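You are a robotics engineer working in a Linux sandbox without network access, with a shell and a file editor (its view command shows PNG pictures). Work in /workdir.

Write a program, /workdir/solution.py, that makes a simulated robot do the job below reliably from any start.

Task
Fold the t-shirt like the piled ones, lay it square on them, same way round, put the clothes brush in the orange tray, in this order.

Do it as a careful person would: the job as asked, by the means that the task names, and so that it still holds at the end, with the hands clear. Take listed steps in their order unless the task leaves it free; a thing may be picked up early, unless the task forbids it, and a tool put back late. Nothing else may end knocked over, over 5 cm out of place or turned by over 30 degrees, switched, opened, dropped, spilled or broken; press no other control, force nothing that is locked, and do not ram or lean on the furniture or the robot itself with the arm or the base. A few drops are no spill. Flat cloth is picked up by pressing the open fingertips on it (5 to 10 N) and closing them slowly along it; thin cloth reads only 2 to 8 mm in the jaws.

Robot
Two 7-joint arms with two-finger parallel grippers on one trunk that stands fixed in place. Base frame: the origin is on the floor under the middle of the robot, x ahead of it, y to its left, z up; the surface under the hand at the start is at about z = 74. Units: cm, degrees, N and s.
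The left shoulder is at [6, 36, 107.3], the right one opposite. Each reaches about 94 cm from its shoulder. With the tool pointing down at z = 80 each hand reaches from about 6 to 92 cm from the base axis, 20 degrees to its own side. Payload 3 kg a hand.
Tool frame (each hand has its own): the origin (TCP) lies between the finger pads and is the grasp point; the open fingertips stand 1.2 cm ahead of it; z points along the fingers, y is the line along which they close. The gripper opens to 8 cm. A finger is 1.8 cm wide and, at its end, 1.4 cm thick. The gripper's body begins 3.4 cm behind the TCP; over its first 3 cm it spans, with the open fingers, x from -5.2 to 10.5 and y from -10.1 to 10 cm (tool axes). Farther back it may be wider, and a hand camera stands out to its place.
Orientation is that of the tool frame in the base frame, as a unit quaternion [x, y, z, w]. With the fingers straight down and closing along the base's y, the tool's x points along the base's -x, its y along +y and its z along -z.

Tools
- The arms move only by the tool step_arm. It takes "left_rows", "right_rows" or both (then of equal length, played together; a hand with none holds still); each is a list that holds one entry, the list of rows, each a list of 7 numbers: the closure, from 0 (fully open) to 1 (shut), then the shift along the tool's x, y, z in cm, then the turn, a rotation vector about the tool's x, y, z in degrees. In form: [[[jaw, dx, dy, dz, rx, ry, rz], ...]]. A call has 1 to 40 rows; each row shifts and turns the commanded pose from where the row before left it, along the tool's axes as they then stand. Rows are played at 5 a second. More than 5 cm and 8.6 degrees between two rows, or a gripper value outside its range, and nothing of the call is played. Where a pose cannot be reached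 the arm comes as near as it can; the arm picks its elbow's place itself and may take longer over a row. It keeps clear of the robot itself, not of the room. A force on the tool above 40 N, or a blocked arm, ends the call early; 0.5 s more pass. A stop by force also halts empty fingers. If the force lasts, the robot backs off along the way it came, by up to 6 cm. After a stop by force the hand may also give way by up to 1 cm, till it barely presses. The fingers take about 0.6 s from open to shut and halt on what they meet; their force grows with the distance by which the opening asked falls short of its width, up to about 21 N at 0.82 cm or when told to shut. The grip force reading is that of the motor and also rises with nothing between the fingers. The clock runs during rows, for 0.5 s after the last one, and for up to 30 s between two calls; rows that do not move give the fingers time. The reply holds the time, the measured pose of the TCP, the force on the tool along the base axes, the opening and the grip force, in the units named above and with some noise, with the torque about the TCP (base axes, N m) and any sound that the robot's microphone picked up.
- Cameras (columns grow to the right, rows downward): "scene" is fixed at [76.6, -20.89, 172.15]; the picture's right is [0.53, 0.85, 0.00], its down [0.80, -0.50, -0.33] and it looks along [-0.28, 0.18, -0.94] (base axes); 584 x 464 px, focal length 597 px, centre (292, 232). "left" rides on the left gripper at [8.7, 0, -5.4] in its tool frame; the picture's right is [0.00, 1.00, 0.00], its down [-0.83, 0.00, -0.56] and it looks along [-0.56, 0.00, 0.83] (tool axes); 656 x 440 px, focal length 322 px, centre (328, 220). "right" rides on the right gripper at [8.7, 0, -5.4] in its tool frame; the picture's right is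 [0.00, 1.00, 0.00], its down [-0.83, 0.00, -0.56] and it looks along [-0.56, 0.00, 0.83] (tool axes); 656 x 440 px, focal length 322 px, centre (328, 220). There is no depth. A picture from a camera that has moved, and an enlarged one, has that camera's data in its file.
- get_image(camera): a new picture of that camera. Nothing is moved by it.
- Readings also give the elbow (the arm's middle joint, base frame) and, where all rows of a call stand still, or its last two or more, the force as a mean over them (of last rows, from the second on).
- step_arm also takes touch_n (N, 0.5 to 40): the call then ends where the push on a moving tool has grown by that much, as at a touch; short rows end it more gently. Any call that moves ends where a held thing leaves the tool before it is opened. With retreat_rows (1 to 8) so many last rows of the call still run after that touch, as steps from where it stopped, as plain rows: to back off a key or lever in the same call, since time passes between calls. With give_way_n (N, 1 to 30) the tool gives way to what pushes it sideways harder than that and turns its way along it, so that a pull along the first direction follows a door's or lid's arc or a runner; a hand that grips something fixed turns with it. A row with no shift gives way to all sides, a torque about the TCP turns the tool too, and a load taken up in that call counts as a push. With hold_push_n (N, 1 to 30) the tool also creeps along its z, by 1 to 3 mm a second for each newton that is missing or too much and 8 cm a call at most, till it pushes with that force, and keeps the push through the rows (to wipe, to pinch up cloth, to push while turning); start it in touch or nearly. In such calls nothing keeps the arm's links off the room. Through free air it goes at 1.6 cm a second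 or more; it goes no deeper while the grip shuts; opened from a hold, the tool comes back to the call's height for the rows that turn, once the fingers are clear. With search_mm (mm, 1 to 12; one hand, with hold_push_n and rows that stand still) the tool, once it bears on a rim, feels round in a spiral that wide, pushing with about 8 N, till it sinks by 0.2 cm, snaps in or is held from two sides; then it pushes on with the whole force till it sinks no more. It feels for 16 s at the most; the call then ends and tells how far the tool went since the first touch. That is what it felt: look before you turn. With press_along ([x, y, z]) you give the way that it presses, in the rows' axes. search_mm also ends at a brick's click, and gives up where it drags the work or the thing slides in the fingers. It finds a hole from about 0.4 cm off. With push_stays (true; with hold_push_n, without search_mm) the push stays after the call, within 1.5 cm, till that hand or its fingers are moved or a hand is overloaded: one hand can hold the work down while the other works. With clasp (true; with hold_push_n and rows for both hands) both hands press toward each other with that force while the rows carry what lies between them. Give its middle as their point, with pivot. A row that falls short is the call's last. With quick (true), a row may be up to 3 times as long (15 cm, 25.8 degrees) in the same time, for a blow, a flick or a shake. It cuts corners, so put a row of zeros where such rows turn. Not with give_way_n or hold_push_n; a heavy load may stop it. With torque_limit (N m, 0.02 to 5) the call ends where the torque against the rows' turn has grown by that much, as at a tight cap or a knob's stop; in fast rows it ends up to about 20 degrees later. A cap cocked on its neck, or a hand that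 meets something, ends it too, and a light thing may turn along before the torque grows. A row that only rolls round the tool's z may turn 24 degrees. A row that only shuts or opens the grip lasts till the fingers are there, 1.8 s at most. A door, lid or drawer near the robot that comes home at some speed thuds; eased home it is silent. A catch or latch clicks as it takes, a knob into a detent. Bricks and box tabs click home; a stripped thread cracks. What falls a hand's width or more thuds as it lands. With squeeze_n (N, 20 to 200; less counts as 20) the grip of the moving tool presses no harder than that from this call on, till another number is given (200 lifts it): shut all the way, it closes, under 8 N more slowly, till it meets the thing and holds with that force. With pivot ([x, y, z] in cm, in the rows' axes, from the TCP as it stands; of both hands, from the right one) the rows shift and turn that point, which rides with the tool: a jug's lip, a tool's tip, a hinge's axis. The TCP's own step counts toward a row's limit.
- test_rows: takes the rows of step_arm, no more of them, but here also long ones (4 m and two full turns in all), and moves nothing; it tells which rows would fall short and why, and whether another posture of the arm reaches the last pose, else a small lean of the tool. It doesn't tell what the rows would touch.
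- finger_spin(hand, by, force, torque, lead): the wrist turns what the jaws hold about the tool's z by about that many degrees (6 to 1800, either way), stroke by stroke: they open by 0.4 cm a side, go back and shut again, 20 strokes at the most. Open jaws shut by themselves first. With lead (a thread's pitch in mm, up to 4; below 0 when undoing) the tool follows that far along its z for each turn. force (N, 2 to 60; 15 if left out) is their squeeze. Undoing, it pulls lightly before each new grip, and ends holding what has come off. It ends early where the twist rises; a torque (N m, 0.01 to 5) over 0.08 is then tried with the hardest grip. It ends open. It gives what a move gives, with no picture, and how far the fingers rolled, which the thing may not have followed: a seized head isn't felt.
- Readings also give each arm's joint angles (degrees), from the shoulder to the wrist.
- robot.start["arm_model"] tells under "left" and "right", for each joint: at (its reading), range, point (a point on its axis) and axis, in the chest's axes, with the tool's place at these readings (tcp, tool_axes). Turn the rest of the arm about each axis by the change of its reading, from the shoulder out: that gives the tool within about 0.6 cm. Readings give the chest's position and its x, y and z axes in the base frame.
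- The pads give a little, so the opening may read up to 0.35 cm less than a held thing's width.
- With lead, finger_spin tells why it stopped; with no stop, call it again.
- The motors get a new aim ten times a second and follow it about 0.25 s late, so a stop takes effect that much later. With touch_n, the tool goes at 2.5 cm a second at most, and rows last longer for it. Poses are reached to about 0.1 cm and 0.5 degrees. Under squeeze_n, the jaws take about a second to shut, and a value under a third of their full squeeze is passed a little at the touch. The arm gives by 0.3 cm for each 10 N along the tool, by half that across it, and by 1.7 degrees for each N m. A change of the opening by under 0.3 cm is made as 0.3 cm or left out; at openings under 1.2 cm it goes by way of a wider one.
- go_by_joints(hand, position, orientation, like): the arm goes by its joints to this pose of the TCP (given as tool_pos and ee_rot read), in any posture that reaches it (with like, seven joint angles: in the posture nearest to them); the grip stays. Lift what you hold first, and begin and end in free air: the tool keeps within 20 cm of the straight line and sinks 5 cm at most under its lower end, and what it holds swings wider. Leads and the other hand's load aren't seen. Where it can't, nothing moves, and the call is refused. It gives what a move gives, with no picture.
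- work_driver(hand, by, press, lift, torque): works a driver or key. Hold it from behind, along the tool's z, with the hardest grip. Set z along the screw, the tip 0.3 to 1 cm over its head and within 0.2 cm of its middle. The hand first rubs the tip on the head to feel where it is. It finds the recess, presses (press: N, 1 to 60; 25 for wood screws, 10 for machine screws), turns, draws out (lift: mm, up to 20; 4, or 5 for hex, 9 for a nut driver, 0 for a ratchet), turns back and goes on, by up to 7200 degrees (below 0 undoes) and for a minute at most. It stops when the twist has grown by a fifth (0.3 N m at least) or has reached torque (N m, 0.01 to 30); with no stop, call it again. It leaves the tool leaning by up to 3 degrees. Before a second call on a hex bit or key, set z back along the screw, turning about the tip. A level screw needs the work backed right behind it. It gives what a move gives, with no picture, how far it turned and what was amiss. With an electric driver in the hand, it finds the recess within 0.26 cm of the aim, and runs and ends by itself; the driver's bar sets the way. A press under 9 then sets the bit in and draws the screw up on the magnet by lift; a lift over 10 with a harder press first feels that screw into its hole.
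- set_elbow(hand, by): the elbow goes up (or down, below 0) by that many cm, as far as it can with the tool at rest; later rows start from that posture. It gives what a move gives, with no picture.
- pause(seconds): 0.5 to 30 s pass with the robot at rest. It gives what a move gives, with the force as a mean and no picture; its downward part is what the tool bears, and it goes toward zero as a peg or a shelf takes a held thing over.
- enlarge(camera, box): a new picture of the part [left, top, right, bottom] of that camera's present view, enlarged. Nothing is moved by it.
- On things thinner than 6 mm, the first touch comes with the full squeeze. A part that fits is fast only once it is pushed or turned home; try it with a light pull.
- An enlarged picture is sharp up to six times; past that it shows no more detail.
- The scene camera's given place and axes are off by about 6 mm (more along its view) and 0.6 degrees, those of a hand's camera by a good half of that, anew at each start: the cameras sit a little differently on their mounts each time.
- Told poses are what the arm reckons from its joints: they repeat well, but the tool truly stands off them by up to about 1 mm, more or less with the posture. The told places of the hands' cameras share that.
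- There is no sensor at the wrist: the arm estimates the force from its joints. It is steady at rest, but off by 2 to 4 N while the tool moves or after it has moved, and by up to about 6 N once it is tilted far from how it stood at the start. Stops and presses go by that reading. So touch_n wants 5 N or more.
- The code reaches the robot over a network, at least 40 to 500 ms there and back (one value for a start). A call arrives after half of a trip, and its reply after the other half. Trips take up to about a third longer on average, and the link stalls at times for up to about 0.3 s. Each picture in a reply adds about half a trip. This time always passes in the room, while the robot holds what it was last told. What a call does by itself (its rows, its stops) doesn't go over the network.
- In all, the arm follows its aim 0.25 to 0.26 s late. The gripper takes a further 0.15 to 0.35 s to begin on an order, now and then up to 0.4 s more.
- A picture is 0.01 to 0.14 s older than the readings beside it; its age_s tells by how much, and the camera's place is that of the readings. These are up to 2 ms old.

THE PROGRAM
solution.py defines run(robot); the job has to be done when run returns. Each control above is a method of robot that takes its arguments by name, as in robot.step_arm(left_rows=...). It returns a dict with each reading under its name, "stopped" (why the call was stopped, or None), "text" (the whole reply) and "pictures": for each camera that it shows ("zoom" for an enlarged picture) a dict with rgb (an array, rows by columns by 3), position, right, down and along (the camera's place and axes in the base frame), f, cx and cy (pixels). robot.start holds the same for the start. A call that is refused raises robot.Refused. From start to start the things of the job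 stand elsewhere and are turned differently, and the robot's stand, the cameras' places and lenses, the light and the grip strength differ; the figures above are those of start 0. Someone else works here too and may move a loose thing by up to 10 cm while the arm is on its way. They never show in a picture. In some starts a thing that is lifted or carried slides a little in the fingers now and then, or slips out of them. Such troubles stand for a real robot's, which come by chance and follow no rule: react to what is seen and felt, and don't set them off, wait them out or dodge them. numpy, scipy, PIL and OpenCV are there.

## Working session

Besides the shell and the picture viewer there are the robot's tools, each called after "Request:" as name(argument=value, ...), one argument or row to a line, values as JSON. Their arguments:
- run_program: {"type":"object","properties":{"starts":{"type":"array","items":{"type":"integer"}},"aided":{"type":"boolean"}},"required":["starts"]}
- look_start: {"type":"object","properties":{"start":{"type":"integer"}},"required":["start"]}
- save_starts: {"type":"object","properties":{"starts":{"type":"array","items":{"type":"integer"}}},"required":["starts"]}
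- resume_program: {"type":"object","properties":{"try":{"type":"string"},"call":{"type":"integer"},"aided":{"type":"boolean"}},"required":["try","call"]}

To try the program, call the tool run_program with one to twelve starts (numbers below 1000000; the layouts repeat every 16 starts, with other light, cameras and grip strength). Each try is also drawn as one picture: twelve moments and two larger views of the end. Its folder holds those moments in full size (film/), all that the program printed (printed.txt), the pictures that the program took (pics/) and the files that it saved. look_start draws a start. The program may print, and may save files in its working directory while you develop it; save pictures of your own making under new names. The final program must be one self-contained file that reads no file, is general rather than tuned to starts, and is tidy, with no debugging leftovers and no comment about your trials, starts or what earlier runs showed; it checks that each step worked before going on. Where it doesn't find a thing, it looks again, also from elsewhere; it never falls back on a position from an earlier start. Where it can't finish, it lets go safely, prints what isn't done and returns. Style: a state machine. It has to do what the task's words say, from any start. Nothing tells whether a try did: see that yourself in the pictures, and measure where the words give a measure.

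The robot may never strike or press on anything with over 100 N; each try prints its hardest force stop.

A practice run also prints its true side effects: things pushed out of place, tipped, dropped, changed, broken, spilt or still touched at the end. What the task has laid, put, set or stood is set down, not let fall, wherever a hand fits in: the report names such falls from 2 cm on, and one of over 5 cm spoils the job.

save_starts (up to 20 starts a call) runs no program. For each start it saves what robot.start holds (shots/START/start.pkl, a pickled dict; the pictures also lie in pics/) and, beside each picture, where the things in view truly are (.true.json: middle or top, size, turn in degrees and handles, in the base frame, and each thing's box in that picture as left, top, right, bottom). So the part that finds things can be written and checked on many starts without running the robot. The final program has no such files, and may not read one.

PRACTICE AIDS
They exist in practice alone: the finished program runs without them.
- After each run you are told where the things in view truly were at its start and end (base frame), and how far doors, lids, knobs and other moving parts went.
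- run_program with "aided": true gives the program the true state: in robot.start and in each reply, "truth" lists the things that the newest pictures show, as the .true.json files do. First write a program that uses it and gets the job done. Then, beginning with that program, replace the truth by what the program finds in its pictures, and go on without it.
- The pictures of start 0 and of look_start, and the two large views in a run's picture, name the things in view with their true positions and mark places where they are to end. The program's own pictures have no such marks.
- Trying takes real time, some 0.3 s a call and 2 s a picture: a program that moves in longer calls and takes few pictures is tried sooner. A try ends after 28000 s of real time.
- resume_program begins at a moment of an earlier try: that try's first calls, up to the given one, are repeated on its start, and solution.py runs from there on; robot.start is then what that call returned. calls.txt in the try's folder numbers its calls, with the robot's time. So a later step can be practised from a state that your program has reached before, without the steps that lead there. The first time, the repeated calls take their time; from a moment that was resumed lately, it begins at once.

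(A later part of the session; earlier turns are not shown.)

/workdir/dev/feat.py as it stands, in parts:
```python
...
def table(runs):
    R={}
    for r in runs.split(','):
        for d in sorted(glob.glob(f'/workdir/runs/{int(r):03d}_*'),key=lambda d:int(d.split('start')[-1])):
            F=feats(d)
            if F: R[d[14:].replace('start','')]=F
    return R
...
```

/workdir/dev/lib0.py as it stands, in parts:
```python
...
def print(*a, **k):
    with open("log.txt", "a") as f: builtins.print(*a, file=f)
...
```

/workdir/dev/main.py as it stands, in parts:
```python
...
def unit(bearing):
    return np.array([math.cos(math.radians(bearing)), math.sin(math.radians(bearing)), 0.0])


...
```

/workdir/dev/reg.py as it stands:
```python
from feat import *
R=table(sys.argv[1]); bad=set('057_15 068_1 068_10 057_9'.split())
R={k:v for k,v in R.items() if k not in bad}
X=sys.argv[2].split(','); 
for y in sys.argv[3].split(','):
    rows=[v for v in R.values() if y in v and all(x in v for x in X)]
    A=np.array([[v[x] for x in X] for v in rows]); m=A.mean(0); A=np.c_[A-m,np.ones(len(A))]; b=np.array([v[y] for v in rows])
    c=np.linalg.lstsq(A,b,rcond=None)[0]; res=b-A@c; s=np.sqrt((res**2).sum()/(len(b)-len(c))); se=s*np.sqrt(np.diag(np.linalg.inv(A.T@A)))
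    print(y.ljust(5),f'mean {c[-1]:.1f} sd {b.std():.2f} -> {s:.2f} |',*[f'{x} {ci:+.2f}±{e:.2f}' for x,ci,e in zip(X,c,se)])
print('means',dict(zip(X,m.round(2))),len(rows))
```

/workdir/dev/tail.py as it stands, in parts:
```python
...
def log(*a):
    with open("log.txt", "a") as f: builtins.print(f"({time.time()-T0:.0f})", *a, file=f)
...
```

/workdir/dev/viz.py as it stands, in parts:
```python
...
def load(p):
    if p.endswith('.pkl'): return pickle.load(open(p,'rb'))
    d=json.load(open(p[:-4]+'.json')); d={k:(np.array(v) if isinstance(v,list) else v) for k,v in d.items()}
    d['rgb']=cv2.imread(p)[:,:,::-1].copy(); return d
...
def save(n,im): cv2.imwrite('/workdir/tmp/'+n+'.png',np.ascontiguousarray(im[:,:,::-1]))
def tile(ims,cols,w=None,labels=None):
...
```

Request:
run_program(
  starts=[1,2,3,4,5,6,7,8,10,11,14,15],
  aided=true,
)

```text
start 1: the program ran to its end; ended at 240 s after 124 calls; force stops 1, the hardest at 40 N; side effects: crew tray was pushed out of place; crew pile was pushed out of place; picture: runs/070_start1/film.png
truly, at the start (base frame, cm): purple t-shirt middle [48.0, -17.5, 75.1], its own corners (two of the hem, then the upper outer ends) [[46.2, -3.7, 77.4], [77.9, -13.1, 74.2], [38.7, 12.9, 74.1], [48.8, -50.9, 74.1]], the middle of its top edge [26.4, -23.4, 74.2], 53% lying open; clothes brush middle [41.1, 28.7, 75.8], turned 164.0 degrees; crew tray top [62.0, 25.0, 74.4], turned -90.0 degrees; orange tray middle [62.0, 25.0, 75.7], turned -90.0 degrees
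truly, at the end (base frame, cm): purple t-shirt middle [47.5, -35.7, 81.2], its own corners (two of the hem, then the upper outer ends) [[58.3, -34.3, 80.0], [57.5, -37.3, 80.0], [51.4, -37.7, 80.0], [54.4, -39.4, 82.0]], the middle of its top edge [66.5, -36.2, 80.0], 28% lying open; clothes brush middle [71.1, 44.5, 75.8], turned 90.0 degrees; crew tray top [72.8, 25.1, 74.4], turned -90.0 degrees; folded purple t-shirt middle [50.7, -35.1, 78.9], turned -94.0 degrees; folded purple t-shirt middle [50.8, -34.5, 76.9], turned -93.0 degrees; folded purple t-shirt middle [50.2, -35.1, 75.0], turned -95.0 degrees; orange tray middle [72.8, 25.1, 75.7], turned -90.0 degrees
hems [4.5 5.5]
edge 4.9
check 0.4 [0.7 0.5]
Not done: dev stop

start 2: the program ran to its end; ended at 216 s after 115 calls; force stops 0; side effects: crew pile was pushed out of place; picture: runs/070_start2/film.png
truly, at the start (base frame, cm): purple t-shirt middle [61.8, -19.4, 75.1], its own corners (two of the hem, then the upper outer ends) [[60.0, -5.6, 77.4], [91.7, -15.1, 74.2], [52.6, 11.1, 74.1], [62.4, -52.8, 74.1]], the middle of its top edge [40.2, -25.2, 74.2], 53% lying open; clothes brush middle [63.0, 28.0, 75.8], turned -25.0 degrees; crew tray top [77.0, 25.0, 74.4], turned -90.0 degrees
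truly, at the end (base frame, cm): purple t-shirt middle [50.6, -35.9, 81.3], its own corners (two of the hem, then the upper outer ends) [[60.9, -32.4, 80.5], [61.4, -37.3, 80.0], [54.5, -36.8, 80.0], [58.9, -36.8, 81.9]], the middle of its top edge [69.1, -35.8, 80.3], 28% lying open; clothes brush middle [80.5, 44.2, 75.8], turned -90.0 degrees; crew tray top [79.6, 25.1, 74.4], turned -90.0 degrees; folded purple t-shirt middle [53.3, -35.0, 78.9], turned -93.0 degrees; folded purple t-shirt middle [53.5, -34.5, 76.9], turned -92.0 degrees; folded purple t-shirt middle [52.9, -35.1, 75.0], turned -94.0 degrees
hems [5.4 6.2]
edge 5.8
check 0.2 [ 0.6 -0.4]
Not done: dev stop

start 3: the program ran to its end; ended at 223 s after 115 calls; force stops 0; side effects: crew pile was pushed out of place; picture: runs/070_start3/film.png
truly, at the start (base frame, cm): purple t-shirt middle [63.1, -28.2, 75.1], its own corners (two of the hem, then the upper outer ends) [[61.2, -14.4, 77.4], [93.0, -23.7, 74.2], [53.7, 2.2, 74.1], [64.0, -61.6, 74.1]], the middle of its top edge [41.5, -34.2, 74.2], 53% lying open; clothes brush middle [47.3, 12.5, 75.8], turned -86.0 degrees; crew tray top [77.0, 15.0, 74.4], turned -90.0 degrees; orange tray middle [77.0, 15.0, 75.7], turned -90.0 degrees
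truly, at the end (base frame, cm): purple t-shirt middle [49.6, -34.8, 81.0], its own corners (two of the hem, then the upper outer ends) [[62.5, -29.6, 80.0], [58.0, -33.9, 80.6], [52.2, -35.0, 80.0], [58.1, -33.1, 81.5]], the middle of its top edge [69.0, -34.3, 80.0], 31% lying open; clothes brush middle [81.3, 33.8, 75.8], turned -89.0 degrees; crew tray top [79.2, 15.0, 74.4], turned -90.0 degrees; folded purple t-shirt middle [54.1, -34.1, 78.9], turned -89.0 degrees; folded purple t-shirt middle [53.6, -34.4, 76.9], turned -89.0 degrees; folded purple t-shirt middle [53.0, -35.0, 75.0], turned -92.0 degrees
hems [4.  2.9]
edge 5.7
check 2.1 [-0.   0.9]
Not done: dev stop

start 4: the program ran to its end; ended at 239 s after 115 calls; force stops 0; side effects: crew pile was pushed out of place; picture: runs/070_start4/film.png
truly, at the start (base frame, cm): purple t-shirt middle [55.3, -23.1, 75.1], its own corners (two of the hem, then the upper outer ends) [[53.7, -9.2, 77.4], [85.3, -19.0, 74.2], [46.4, 7.5, 74.1], [55.7, -56.5, 74.1]], the middle of its top edge [33.6, -28.7, 74.2], 53% lying open; clothes brush middle [48.0, 19.1, 75.8], turned 22.0 degrees; crew tray top [72.0, 20.0, 74.4], turned -90.0 degrees; orange tray middle [72.0, 20.0, 75.7], turned -90.0 degrees
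truly, at the end (base frame, cm): purple t-shirt middle [48.4, -35.6, 81.1], its own corners (two of the hem, then the upper outer ends) [[62.6, -29.6, 80.1], [57.9, -35.1, 80.0], [51.0, -35.5, 80.0], [57.2, -37.2, 80.5]], the middle of its top edge [67.5, -36.1, 80.0], 30% lying open; clothes brush middle [76.0, 38.6, 75.8], turned 90.0 degrees; crew tray top [74.5, 20.0, 74.4], turned -90.0 degrees; folded purple t-shirt middle [52.5, -35.0, 78.9], turned -93.0 degrees; folded purple t-shirt middle [52.6, -34.4, 76.9], turned -92.0 degrees; folded purple t-shirt middle [52.1, -35.0, 75.0], turned -95.0 degrees
hems [6.  5.6]
edge 5.7
check 2.2 [-0.5  0.2]
Not done: dev stop

start 5: the program ran to its end; ended at 232 s after 115 calls; force stops 0; side effects: crew pile was pushed out of place; crew tray was pushed out of place; picture: runs/070_start5/film.png
truly, at the start (base frame, cm): purple t-shirt middle [51.8, -19.4, 75.1], its own corners (two of the hem, then the upper outer ends) [[50.1, -5.6, 77.4], [81.7, -15.1, 74.2], [42.6, 11.1, 74.1], [52.4, -52.8, 74.1]], the middle of its top edge [30.2, -25.2, 74.2], 53% lying open; clothes brush middle [55.6, 33.0, 75.8], turned 79.0 degrees; crew tray top [67.0, 25.0, 74.4], turned -90.0 degrees; orange tray middle [67.0, 25.0, 75.7], turned -90.0 degrees
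truly, at the end (base frame, cm): purple t-shirt middle [49.2, -35.8, 81.3], its own corners (two of the hem, then the upper outer ends) [[59.2, -34.3, 80.7], [60.0, -36.4, 80.0], [55.6, -38.4, 80.0], [55.0, -39.3, 82.9]], the middle of its top edge [67.7, -35.0, 80.0], 28% lying open; clothes brush middle [71.1, 43.8, 75.8], turned 90.0 degrees; crew tray top [72.8, 25.0, 74.4], turned -90.0 degrees; folded purple t-shirt middle [51.6, -35.1, 78.9], turned -94.0 degrees; folded purple t-shirt middle [51.7, -34.5, 76.9], turned -93.0 degrees; folded purple t-shirt middle [51.1, -35.1, 75.0], turned -95.0 degrees; orange tray middle [72.8, 25.0, 75.7], turned -90.0 degrees
hems [3.3 4.6]
edge 4.6
check 0.1 [ 1.5 -0.1]
Not done: dev stop

start 6: the program ran to its end; ended at 224 s after 115 calls; force stops 0; side effects: crew pile was pushed out of place; picture: runs/070_start6/film.png
truly, at the start (base frame, cm): purple t-shirt middle [56.8, -29.4, 75.1], its own corners (two of the hem, then the upper outer ends) [[55.0, -15.6, 77.4], [86.7, -25.1, 74.2], [47.6, 1.1, 74.1], [57.4, -62.8, 74.1]], the middle of its top edge [35.2, -35.2, 74.2], 53% lying open; clothes brush middle [46.6, 9.2, 75.8], turned -176.0 degrees; crew tray top [72.0, 15.0, 74.4], turned -90.0 degrees; orange tray middle [72.0, 15.0, 75.7], turned -90.0 degrees
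truly, at the end (base frame, cm): purple t-shirt middle [49.9, -35.5, 81.2], its own corners (two of the hem, then the upper outer ends) [[60.8, -33.5, 80.5], [60.9, -35.6, 80.0], [53.4, -34.5, 80.0], [58.1, -37.2, 81.3]], the middle of its top edge [69.0, -37.2, 80.0], 27% lying open; clothes brush middle [76.1, 33.8, 75.8], turned -90.0 degrees; crew tray top [74.8, 15.0, 74.4], turned -90.0 degrees; folded purple t-shirt middle [52.8, -34.7, 78.9], turned -93.0 degrees; folded purple t-shirt middle [53.0, -34.4, 76.9], turned -93.0 degrees; folded purple t-shirt middle [52.4, -35.0, 75.0], turned -95.0 degrees
hems [4.4 6.8]
edge 5.4
check 0.1 [ 1.  -1.7]
Not done: dev stop

start 7: the program ran to its end; ended at 253 s after 137 calls; force stops 0; side effects: crew pile was pushed out of place; picture: runs/070_start7/film.png
truly, at the start (base frame, cm): purple t-shirt middle [61.8, -24.4, 75.1], its own corners (two of the hem, then the upper outer ends) [[60.1, -10.6, 77.4], [91.7, -20.1, 74.2], [52.6, 6.1, 74.1], [62.4, -57.8, 74.1]], the middle of its top edge [40.2, -30.2, 74.2], 53% lying open; clothes brush middle [60.7, 17.6, 75.8], turned -176.0 degrees; crew tray top [77.0, 20.0, 74.4], turned -90.0 degrees; orange tray middle [77.0, 20.0, 75.7], turned -90.0 degrees
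truly, at the end (base frame, cm): purple t-shirt middle [52.4, -33.3, 81.1], its own corners (two of the hem, then the upper outer ends) [[66.4, -28.6, 80.0], [63.7, -33.9, 80.0], [55.8, -34.9, 80.0], [59.8, -33.5, 80.9]], the middle of its top edge [70.7, -35.1, 80.0], 28% lying open; clothes brush middle [81.2, 39.3, 75.8], turned -90.0 degrees; crew tray top [79.4, 20.0, 74.4], turned -90.0 degrees; folded purple t-shirt middle [54.8, -33.4, 78.9], turned -95.0 degrees; folded purple t-shirt middle [54.4, -34.0, 76.9], turned -94.0 degrees; folded purple t-shirt middle [54.1, -34.5, 75.0], turned -96.0 degrees
hems [6.8 5.3]
edge 5.5
check 1.4 [ 0.5 -0.6]
Not done: dev stop

start 8: the program ran to its end; ended at 213 s after 115 calls; force stops 0; side effects: crew pile was pushed out of place; picture: runs/070_start8/film.png
truly, at the start (base frame, cm): purple t-shirt middle [55.5, -27.8, 75.1], its own corners (two of the hem, then the upper outer ends) [[53.8, -14.0, 77.4], [85.5, -23.6, 74.2], [46.4, 2.7, 74.1], [56.0, -61.2, 74.1]], the middle of its top edge [33.9, -33.5, 74.2], 53% lying open; clothes brush middle [41.2, 13.8, 75.8], turned -49.0 degrees; crew tray top [72.0, 15.0, 74.4], turned -90.0 degrees; orange tray middle [72.0, 15.0, 75.7], turned -90.0 degrees
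truly, at the end (base frame, cm): purple t-shirt middle [52.4, -34.3, 81.0], its own corners (two of the hem, then the upper outer ends) [[64.7, -30.5, 80.0], [69.3, -40.7, 80.0], [57.4, -37.5, 80.0], [56.1, -37.0, 81.4]], the middle of its top edge [69.8, -35.3, 80.0], 28% lying open; clothes brush middle [75.4, 32.9, 75.8], turned -90.0 degrees; crew tray top [74.8, 14.9, 74.4], turned -90.0 degrees; folded purple t-shirt middle [52.8, -34.4, 78.9], turned -93.0 degrees; folded purple t-shirt middle [52.7, -34.4, 76.9], turned -92.0 degrees; folded purple t-shirt middle [52.1, -35.0, 75.0], turned -95.0 degrees
hems [6.2 6.3]
edge 4.6
check 0.6 [ 1.7 -0.7]
Not done: dev stop

start 10: the program ran to its end; ended at 240 s after 115 calls; force stops 0; side effects: crew pile was pushed out of place; crew tray was pushed out of place; picture: runs/070_start10/film.png
truly, at the start (base frame, cm): purple t-shirt middle [51.8, -14.4, 75.1], its own corners (two of the hem, then the upper outer ends) [[50.1, -0.6, 77.4], [81.7, -10.1, 74.2], [42.6, 16.1, 74.1], [52.4, -47.8, 74.1]], the middle of its top edge [30.2, -20.2, 74.2], 53% lying open; clothes brush middle [53.4, 28.4, 75.8], turned 71.0 degrees; crew tray top [67.0, 30.0, 74.4], turned -90.0 degrees; orange tray middle [67.0, 30.0, 75.7], turned -90.0 degrees
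truly, at the end (base frame, cm): purple t-shirt middle [49.2, -36.9, 81.2], its own corners (two of the hem, then the upper outer ends) [[62.3, -33.0, 80.0], [57.7, -36.7, 80.0], [53.6, -37.6, 80.0], [56.7, -40.6, 81.4]], the middle of its top edge [68.3, -36.4, 80.0], 28% lying open; clothes brush middle [71.2, 49.4, 75.8], turned 90.0 degrees; crew tray top [72.7, 29.9, 74.4], turned -90.0 degrees; folded purple t-shirt middle [53.0, -35.0, 78.9], turned -94.0 degrees; folded purple t-shirt middle [53.1, -34.4, 76.9], turned -93.0 degrees; folded purple t-shirt middle [52.5, -35.0, 75.0], turned -95.0 degrees; orange tray middle [72.7, 29.9, 75.7], turned -90.0 degrees
hems [4.8 4.7]
edge 5.1
check 1.6 [ 0.1 -0.8]
Not done: dev stop

start 11: the program ran to its end; ended at 258 s after 146 calls; force stops 0; side effects: crew tray was pushed out of place; crew pile was pushed out of place; picture: runs/070_start11/film.png
truly, at the start (base frame, cm): purple t-shirt middle [46.8, -24.4, 75.1], its own corners (two of the hem, then the upper outer ends) [[45.0, -10.6, 77.4], [76.7, -20.1, 74.2], [37.6, 6.1, 74.1], [47.4, -57.8, 74.1]], the middle of its top edge [25.2, -30.2, 74.2], 53% lying open; clothes brush middle [38.0, 24.7, 75.8], turned 9.0 degrees; crew tray top [62.0, 20.0, 74.4], turned -90.0 degrees; orange tray middle [62.0, 20.0, 75.7], turned -90.0 degrees
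truly, at the end (base frame, cm): purple t-shirt middle [49.2, -35.6, 81.3], its own corners (two of the hem, then the upper outer ends) [[60.6, -31.1, 80.5], [62.3, -35.2, 80.0], [55.1, -37.5, 80.0], [56.0, -39.0, 82.3]], the middle of its top edge [67.1, -34.5, 80.0], 26% lying open; crew tray top [72.8, 20.1, 74.4], turned -90.0 degrees; folded purple t-shirt middle [51.3, -35.0, 78.9], turned -94.0 degrees; folded purple t-shirt middle [51.4, -34.4, 76.9], turned -93.0 degrees; folded purple t-shirt middle [50.9, -35.0, 75.0], turned -95.0 degrees; orange tray middle [72.8, 20.1, 75.7], turned -90.0 degrees
hems [6.3 5.2]
edge 5.5
check 0.4 [ 0.1 -0.3]
Not done: dev stop

start 14: the program ran to its end; ended at 208 s after 115 calls; force stops 0; side effects: crew pile was pushed out of place; picture: runs/070_start14/film.png
truly, at the start (base frame, cm): purple t-shirt middle [61.8, -24.4, 75.1], its own corners (two of the hem, then the upper outer ends) [[60.0, -10.6, 77.4], [91.7, -20.1, 74.2], [52.6, 6.1, 74.1], [62.4, -57.8, 74.1]], the middle of its top edge [40.2, -30.2, 74.2], 53% lying open; clothes brush middle [47.9, 17.1, 75.8], turned -75.0 degrees; crew tray top [77.0, 20.0, 74.4], turned -90.0 degrees; orange tray middle [77.0, 20.0, 75.7], turned -90.0 degrees
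truly, at the end (base frame, cm): purple t-shirt middle [50.6, -35.4, 81.2], its own corners (two of the hem, then the upper outer ends) [[62.3, -33.8, 80.1], [62.1, -36.7, 80.0], [55.2, -36.7, 80.0], [58.3, -38.9, 81.9]], the middle of its top edge [69.2, -37.5, 80.0], 29% lying open; clothes brush middle [80.8, 39.1, 75.8], turned -90.0 degrees; crew tray top [79.3, 20.0, 74.4], turned -90.0 degrees; folded purple t-shirt middle [54.3, -35.1, 78.9], turned -97.0 degrees; folded purple t-shirt middle [54.5, -34.7, 76.9], turned -96.0 degrees; folded purple t-shirt middle [53.9, -35.3, 75.0], turned -99.0 degrees
hems [7.4 8.1]
edge 5.9
check 2.0 [-0.  -0.3]
Not done: dev stop

start 15: the program ran to its end; ended at 246 s after 115 calls; force stops 0; side effects: crew pile was pushed out of place; picture: runs/070_start15/film.png
truly, at the start (base frame, cm): purple t-shirt middle [62.5, -27.8, 75.1], its own corners (two of the hem, then the upper outer ends) [[60.8, -14.0, 77.4], [92.5, -23.6, 74.2], [53.4, 2.7, 74.3], [63.0, -61.2, 74.1]], the middle of its top edge [40.9, -33.5, 74.2], 53% lying open; clothes brush middle [56.6, 5.9, 75.8], turned -3.0 degrees; crew tray top [77.0, 15.0, 74.4], turned -90.0 degrees; orange tray middle [77.0, 15.0, 75.7], turned -90.0 degrees
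truly, at the end (base frame, cm): purple t-shirt middle [51.3, -34.4, 81.1], its own corners (two of the hem, then the upper outer ends) [[64.3, -28.0, 80.0], [57.0, -33.0, 80.0], [54.8, -34.4, 80.0], [59.2, -33.9, 81.2]], the middle of its top edge [70.6, -33.8, 80.0], 30% lying open; clothes brush middle [80.8, 34.2, 75.8], turned -90.0 degrees; crew tray top [79.9, 15.0, 74.4], turned -90.0 degrees; folded purple t-shirt middle [54.4, -34.1, 78.9], turned -89.0 degrees; folded purple t-shirt middle [53.9, -34.5, 76.9], turned -90.0 degrees; folded purple t-shirt middle [53.3, -35.1, 75.0], turned -92.0 degrees
hems [6.9 5.9]
edge 5.4
check 1.4 [1.4 0.5]
Not done: dev stop
```

```bash
cd /workdir/dev; python3 feat.py 070 L,drift,Mx,Ly,a0,seamR,seamL,hemR,hemL,px,py,tilt,foR,foL,co,slvB,hemB,mid,ri,le,top; python3 - <<'E'
from feat import *
ims=[]
for d in sorted(glob.glob('/workdir/runs/070_*'),key=lambda d:int(d.split('start')[-1])):
    L=open(d+'/log.txt').read(); Lh,px,py,pt=map(float,re.findall(r'half (\S+) pile \[(\S+), (\S+)\] (\S+)',L)[-1])
    rel=lambda p:np.array([(np.array(p)-[px,py,0])@M.unit(pt),(np.array(p)-[px,py,0])@M.unit(pt+90),p[2]]).round(1).tolist()
    P=[load(f) for f in sorted(glob.glob(d+'/snap_*hang*'))]
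    t=[t for p in P for t in p['truth'] if t['name']=='purple t-shirt'][0]
    print(d[14:],re.findall('skew (\S+)',L),'mid',rel(t['centre']),'hemB',rel(t['own_corners'][1]),'slvB',rel(t['own_corners'][2]),'neck',rel(t['neck']))
    if d.endswith(('start3','start8','start1')): ims+=[p['rgb'] for p in P]
save('a',tile(ims,3,w=500))
E
```

```text
              L drift    Mx    Ly    a0 seamR seamL  hemR  hemL    px    py  tilt   foR   foL    co  slvB  hemB   mid    ri    le   top
070_1      36.5   1.8   9.8 -13.4   0.0   4.1   3.4   6.1   5.1   0.6   0.6  -4.2  18.7  18.3  17.3   0.5   6.5  -3.6  13.8  14.2  84.2
070_2      35.7   2.6   9.1 -13.3  -2.0   3.4   3.4   5.6   7.5   0.6  -0.3  -3.5  18.2  18.2  17.2   1.2   8.1  -2.8  14.1  14.2  84.5
070_3      36.2   2.8   9.1 -13.6   0.0   3.6   3.8   4.8   7.4  -0.2   0.9  -3.2  20.9  20.2  16.5  -1.6   4.2  -4.2  14.7  15.5  84.2
070_4      36.3   2.6   9.2 -13.1   0.0   3.3   3.6   5.0   5.4  -0.5   0.2  -2.3  20.9  19.1  17.1  -1.7   5.2  -4.2  15.0  14.8  84.9
070_5      36.5   1.5  10.0 -13.3   0.0   4.3   3.0   6.2   5.1   1.5   0.0   0.3  17.4  18.8  18.2   4.1   8.3  -2.5  13.8  13.5  84.4
070_6      36.7   2.1   9.5 -13.6  -0.5   3.7   3.1   6.7   3.4   1.1  -1.7  -1.6  17.7  18.1  17.8   0.2   7.7  -3.2  14.2  13.8  84.1
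070_7      35.5   2.4   9.3 -12.7   0.5   4.2   4.2   5.8   4.7   0.6  -0.6   0.5  19.0  18.9  17.7   1.1   8.9  -2.4  13.6  15.4  84.8
070_8      36.0   1.4  10.1 -13.5   0.0   4.3   1.9   6.7   1.9   1.6  -0.7   0.9  17.6  17.6  18.2   4.3  16.3  -0.9  13.7  14.3  83.6
070_10     36.6   1.9   9.6 -13.1   0.0   3.8   2.8   6.5   5.4   0.1  -0.8   2.1  18.8  19.1  17.2   0.8   4.9  -3.6  15.8  13.1  84.5
070_11     35.9   2.2   9.2 -13.3   0.0   3.9   3.3   5.3   7.1   0.1  -0.4   3.1  18.0  18.4  18.0   3.7  10.7  -2.4  13.3  13.8  84.4
070_14     36.5   2.6   9.1 -13.8  -1.0   3.2   4.3   7.0   5.5  -0.0  -0.2  -2.0  20.7  19.3  16.8   1.4   8.3  -3.3  13.8  14.2  83.9
070_15     35.8   2.2   9.4 -13.8  -1.0   3.6   4.2   5.9   6.4   1.3   0.5  -2.8  19.4  18.0  17.6   0.0   2.2  -3.5  14.3  15.1  84.9
mean       36.2   2.2   9.5 -13.4  -0.3   3.8   3.4   6.0   5.4   0.6  -0.2  -1.1  18.9  18.7  17.5   1.2   7.6  -3.0  14.2  14.3  84.4
sd          0.4   0.4   0.3   0.3   0.7   0.4   0.7   0.7   1.6   0.7   0.7   2.3   1.2   0.7   0.5   1.9   3.5   0.9   0.7   0.7   0.4
070_start1 ['1'] mid [-1.9, -0.9, 106.9] hemB [6.3, 3.0, 89.2] slvB [0.6, -2.5, 80.2] neck [17.4, -2.6, 112.7]
070_start2 ['2'] mid [-1.3, -1.1, 106.1] hemB [8.3, 2.3, 87.9] slvB [1.3, -1.9, 80.0] neck [17.0, -4.0, 112.3]
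070_start3 ['0'] mid [-3.1, -1.1, 107.1] hemB [4.8, 4.3, 89.0] slvB [-1.7, -1.3, 80.1] neck [15.7, -3.9, 111.4]
070_start4 ['1'] mid [-2.7, -1.0, 106.5] hemB [6.4, 0.7, 84.5] slvB [-1.6, -1.2, 80.0] neck [15.9, -2.8, 110.9]
070_start5 ['2'] mid [-0.8, -1.2, 106.9] hemB [7.7, 4.3, 90.5] slvB [4.1, -2.8, 80.2] neck [17.7, -2.4, 113.3]
070_start6 ['0'] mid [-1.8, -0.7, 106.1] hemB [6.3, 4.1, 88.7] slvB [0.2, 0.2, 80.0] neck [17.4, -3.4, 110.0]
070_start7 ['1'] mid [-0.8, -1.0, 107.2] hemB [9.9, 1.5, 86.1] slvB [1.1, -1.5, 80.0] neck [16.8, -4.7, 112.2]
070_start8 ['2'] mid [0.6, -1.2, 108.0] hemB [17.5, -1.9, 91.0] slvB [4.4, -2.8, 80.0] neck [17.9, -2.6, 112.8]
070_start10 ['1'] mid [-2.1, -1.0, 106.8] hemB [4.1, 2.9, 88.7] slvB [1.0, -1.8, 80.0] neck [16.9, -1.9, 111.9]
070_start11 ['2'] mid [-0.4, -0.8, 105.5] hemB [9.6, 2.2, 85.7] slvB [4.0, -2.5, 80.0] neck [17.3, -2.3, 113.2]
070_start14 ['2'] mid [-1.8, -1.2, 106.4] hemB [8.0, 1.6, 86.6] slvB [1.5, -2.0, 80.0] neck [16.8, -3.5, 112.1]
070_start15 ['0'] mid [-2.4, -0.9, 107.1] hemB [2.1, 3.1, 88.1] slvB [-0.1, -0.9, 80.0] neck [16.4, -3.0, 111.7]<stdin>:8: SyntaxWarning: invalid escape sequence '\S'
```

View /workdir/tmp/a.png

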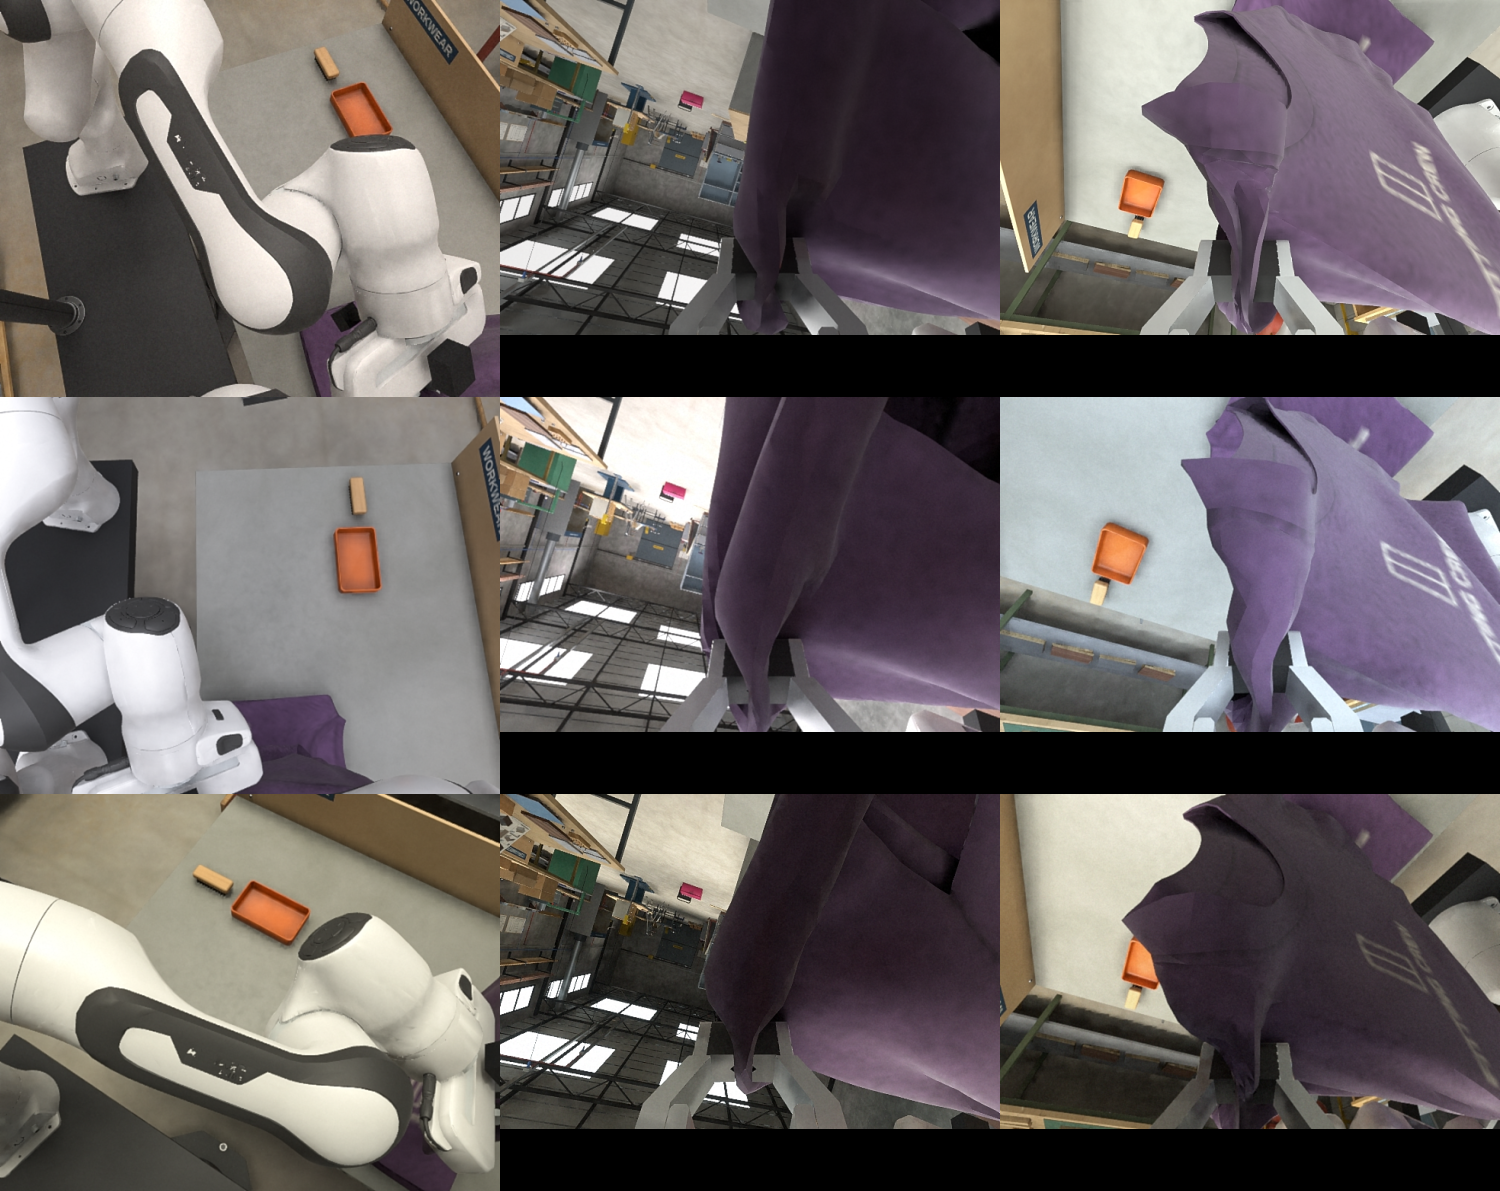

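```bash
cd /workdir/dev; python3 - <<'E'
s=open('feat.py').read()
s=s.replace("            if F: R[","""            if F:
                k=re.findall(r'skew (\\S+)',open(d+'/log.txt').read()); F['skew']=float(k[-1]) if k else 0.0; F['rot']=F['seamL']-F['seamR']; F['edge']=float((re.findall(r'edge (\\S+)',open(d+'/printed.txt').read()) or ['nan'])[-1])
            if F: R[""")
open('feat.py','w').write(s)
E
python3 reg.py 057,066,068,069,070 skew,Mx,seamL,L px,tilt,foR,foL,co,slvB,hemB,mid,neck;python3 reg.py 057,066,068,069,070 skew,Mx,rot,hemL px,tilt,foR,foL,co,slvB,hemB,mid,neck; python3 reg.py 068,069,070 skew,edge,seamL,L px,tilt,foR,foL,co,slvB,hemB,mid,neck; python3 endview.py 070 4 end
```

```text
px    mean 0.6 sd 0.82 -> 0.71 | skew +0.10±0.17 Mx +1.17±0.30 seamL -0.03±0.21 L +0.38±0.24
tilt  mean -0.9 sd 2.41 -> 2.24 | skew +0.46±0.55 Mx +2.56±0.97 seamL -0.41±0.65 L +0.68±0.77
foR   mean 19.3 sd 1.21 -> 0.93 | skew -0.28±0.23 Mx -1.46±0.40 seamL +0.69±0.27 L +0.29±0.32
foL   mean 18.8 sd 0.68 -> 0.62 | skew -0.01±0.15 Mx -0.46±0.27 seamL +0.27±0.18 L +0.49±0.21
co    mean 17.5 sd 0.63 -> 0.53 | skew +0.08±0.13 Mx +0.85±0.23 seamL -0.15±0.16 L +0.28±0.18
slvB  mean 0.9 sd 2.05 -> 1.56 | skew +0.89±0.38 Mx +3.15±0.68 seamL -0.48±0.46 L +0.21±0.53
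hemB  mean 7.1 sd 2.97 -> 2.40 | skew +1.25±0.58 Mx +4.06±1.03 seamL -0.19±0.70 L -1.91±0.82
mid   mean -3.1 sd 0.94 -> 0.75 | skew +0.27±0.18 Mx +1.41±0.32 seamL -0.14±0.22 L -0.47±0.26
neck  mean 15.6 sd 0.66 -> 0.59 | skew +0.16±0.14 Mx +0.79±0.26 seamL +0.04±0.17 L +0.42±0.20
means {'skew': np.float64(0.29), 'Mx': np.float64(9.55), 'seamL': np.float64(3.62), 'L': np.float64(36.4)} 49
px    mean 0.6 sd 0.82 -> 0.72 | skew +0.04±0.18 Mx +1.29±0.44 rot +0.06±0.21 hemL -0.04±0.08
tilt  mean -0.9 sd 2.41 -> 2.22 | skew +0.37±0.54 Mx +1.80±1.37 rot -0.76±0.64 hemL +0.28±0.25
foR   mean 19.3 sd 1.21 -> 0.93 | skew -0.30±0.23 Mx -0.73±0.57 rot +0.65±0.27 hemL +0.02±0.10
foL   mean 18.8 sd 0.68 -> 0.64 | skew -0.06±0.16 Mx -0.19±0.40 rot +0.18±0.18 hemL +0.09±0.07
co    mean 17.5 sd 0.63 -> 0.54 | skew +0.03±0.13 Mx +0.79±0.33 rot -0.08±0.16 hemL -0.05±0.06
slvB  mean 0.9 sd 2.05 -> 1.54 | skew +0.86±0.37 Mx +2.44±0.95 rot -0.67±0.44 hemL +0.17±0.17
hemB  mean 7.1 sd 2.97 -> 2.46 | skew +1.31±0.60 Mx +3.21±1.51 rot -0.24±0.70 hemL -0.43±0.27
mid   mean -3.1 sd 0.94 -> 0.76 | skew +0.28±0.18 Mx +1.03±0.47 rot -0.21±0.22 hemL -0.07±0.08
neck  mean 15.6 sd 0.66 -> 0.62 | skew +0.08±0.15 Mx +0.89±0.38 rot +0.06±0.18 hemL -0.03±0.07
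means {'skew': np.float64(0.29), 'Mx': np.float64(9.55), 'rot': np.float64(-0.21), 'hemL': np.float64(6.08)} 49
px    mean 0.6 sd 0.86 -> 0.71 | skew +0.04±0.18 edge -0.93±0.25 seamL -0.17±0.24 L +0.26±0.29
tilt  mean -1.4 sd 2.41 -> 2.18 | skew +0.62±0.55 edge -1.93±0.78 seamL -0.70±0.74 L +0.15±0.90
foR   mean 19.3 sd 1.30 -> 1.08 | skew -0.22±0.27 edge +0.79±0.39 seamL +0.88±0.37 L +0.48±0.44
foL   mean 18.7 sd 0.74 -> 0.72 | skew +0.05±0.18 edge +0.26±0.26 seamL +0.31±0.24 L +0.49±0.30
co    mean 17.5 sd 0.69 -> 0.57 | skew +0.05±0.14 edge -0.66±0.21 seamL -0.27±0.20 L +0.21±0.24
slvB  mean 0.6 sd 2.13 -> 1.64 | skew +1.06±0.41 edge -1.90±0.59 seamL -0.77±0.56 L -0.21±0.68
hemB  mean 7.3 sd 3.35 -> 2.95 | skew +1.04±0.74 edge -2.25±1.06 seamL -0.88±1.00 L -2.15±1.22
mid   mean -3.1 sd 1.02 -> 0.88 | skew +0.22±0.22 edge -0.83±0.32 seamL -0.30±0.30 L -0.57±0.36
neck  mean 15.7 sd 0.73 -> 0.61 | skew +0.13±0.15 edge -0.72±0.22 seamL -0.00±0.21 L +0.46±0.25
means {'skew': np.float64(0.41), 'edge': np.float64(5.24), 'seamL': np.float64(3.59), 'L': np.float64(36.34)} 34
```

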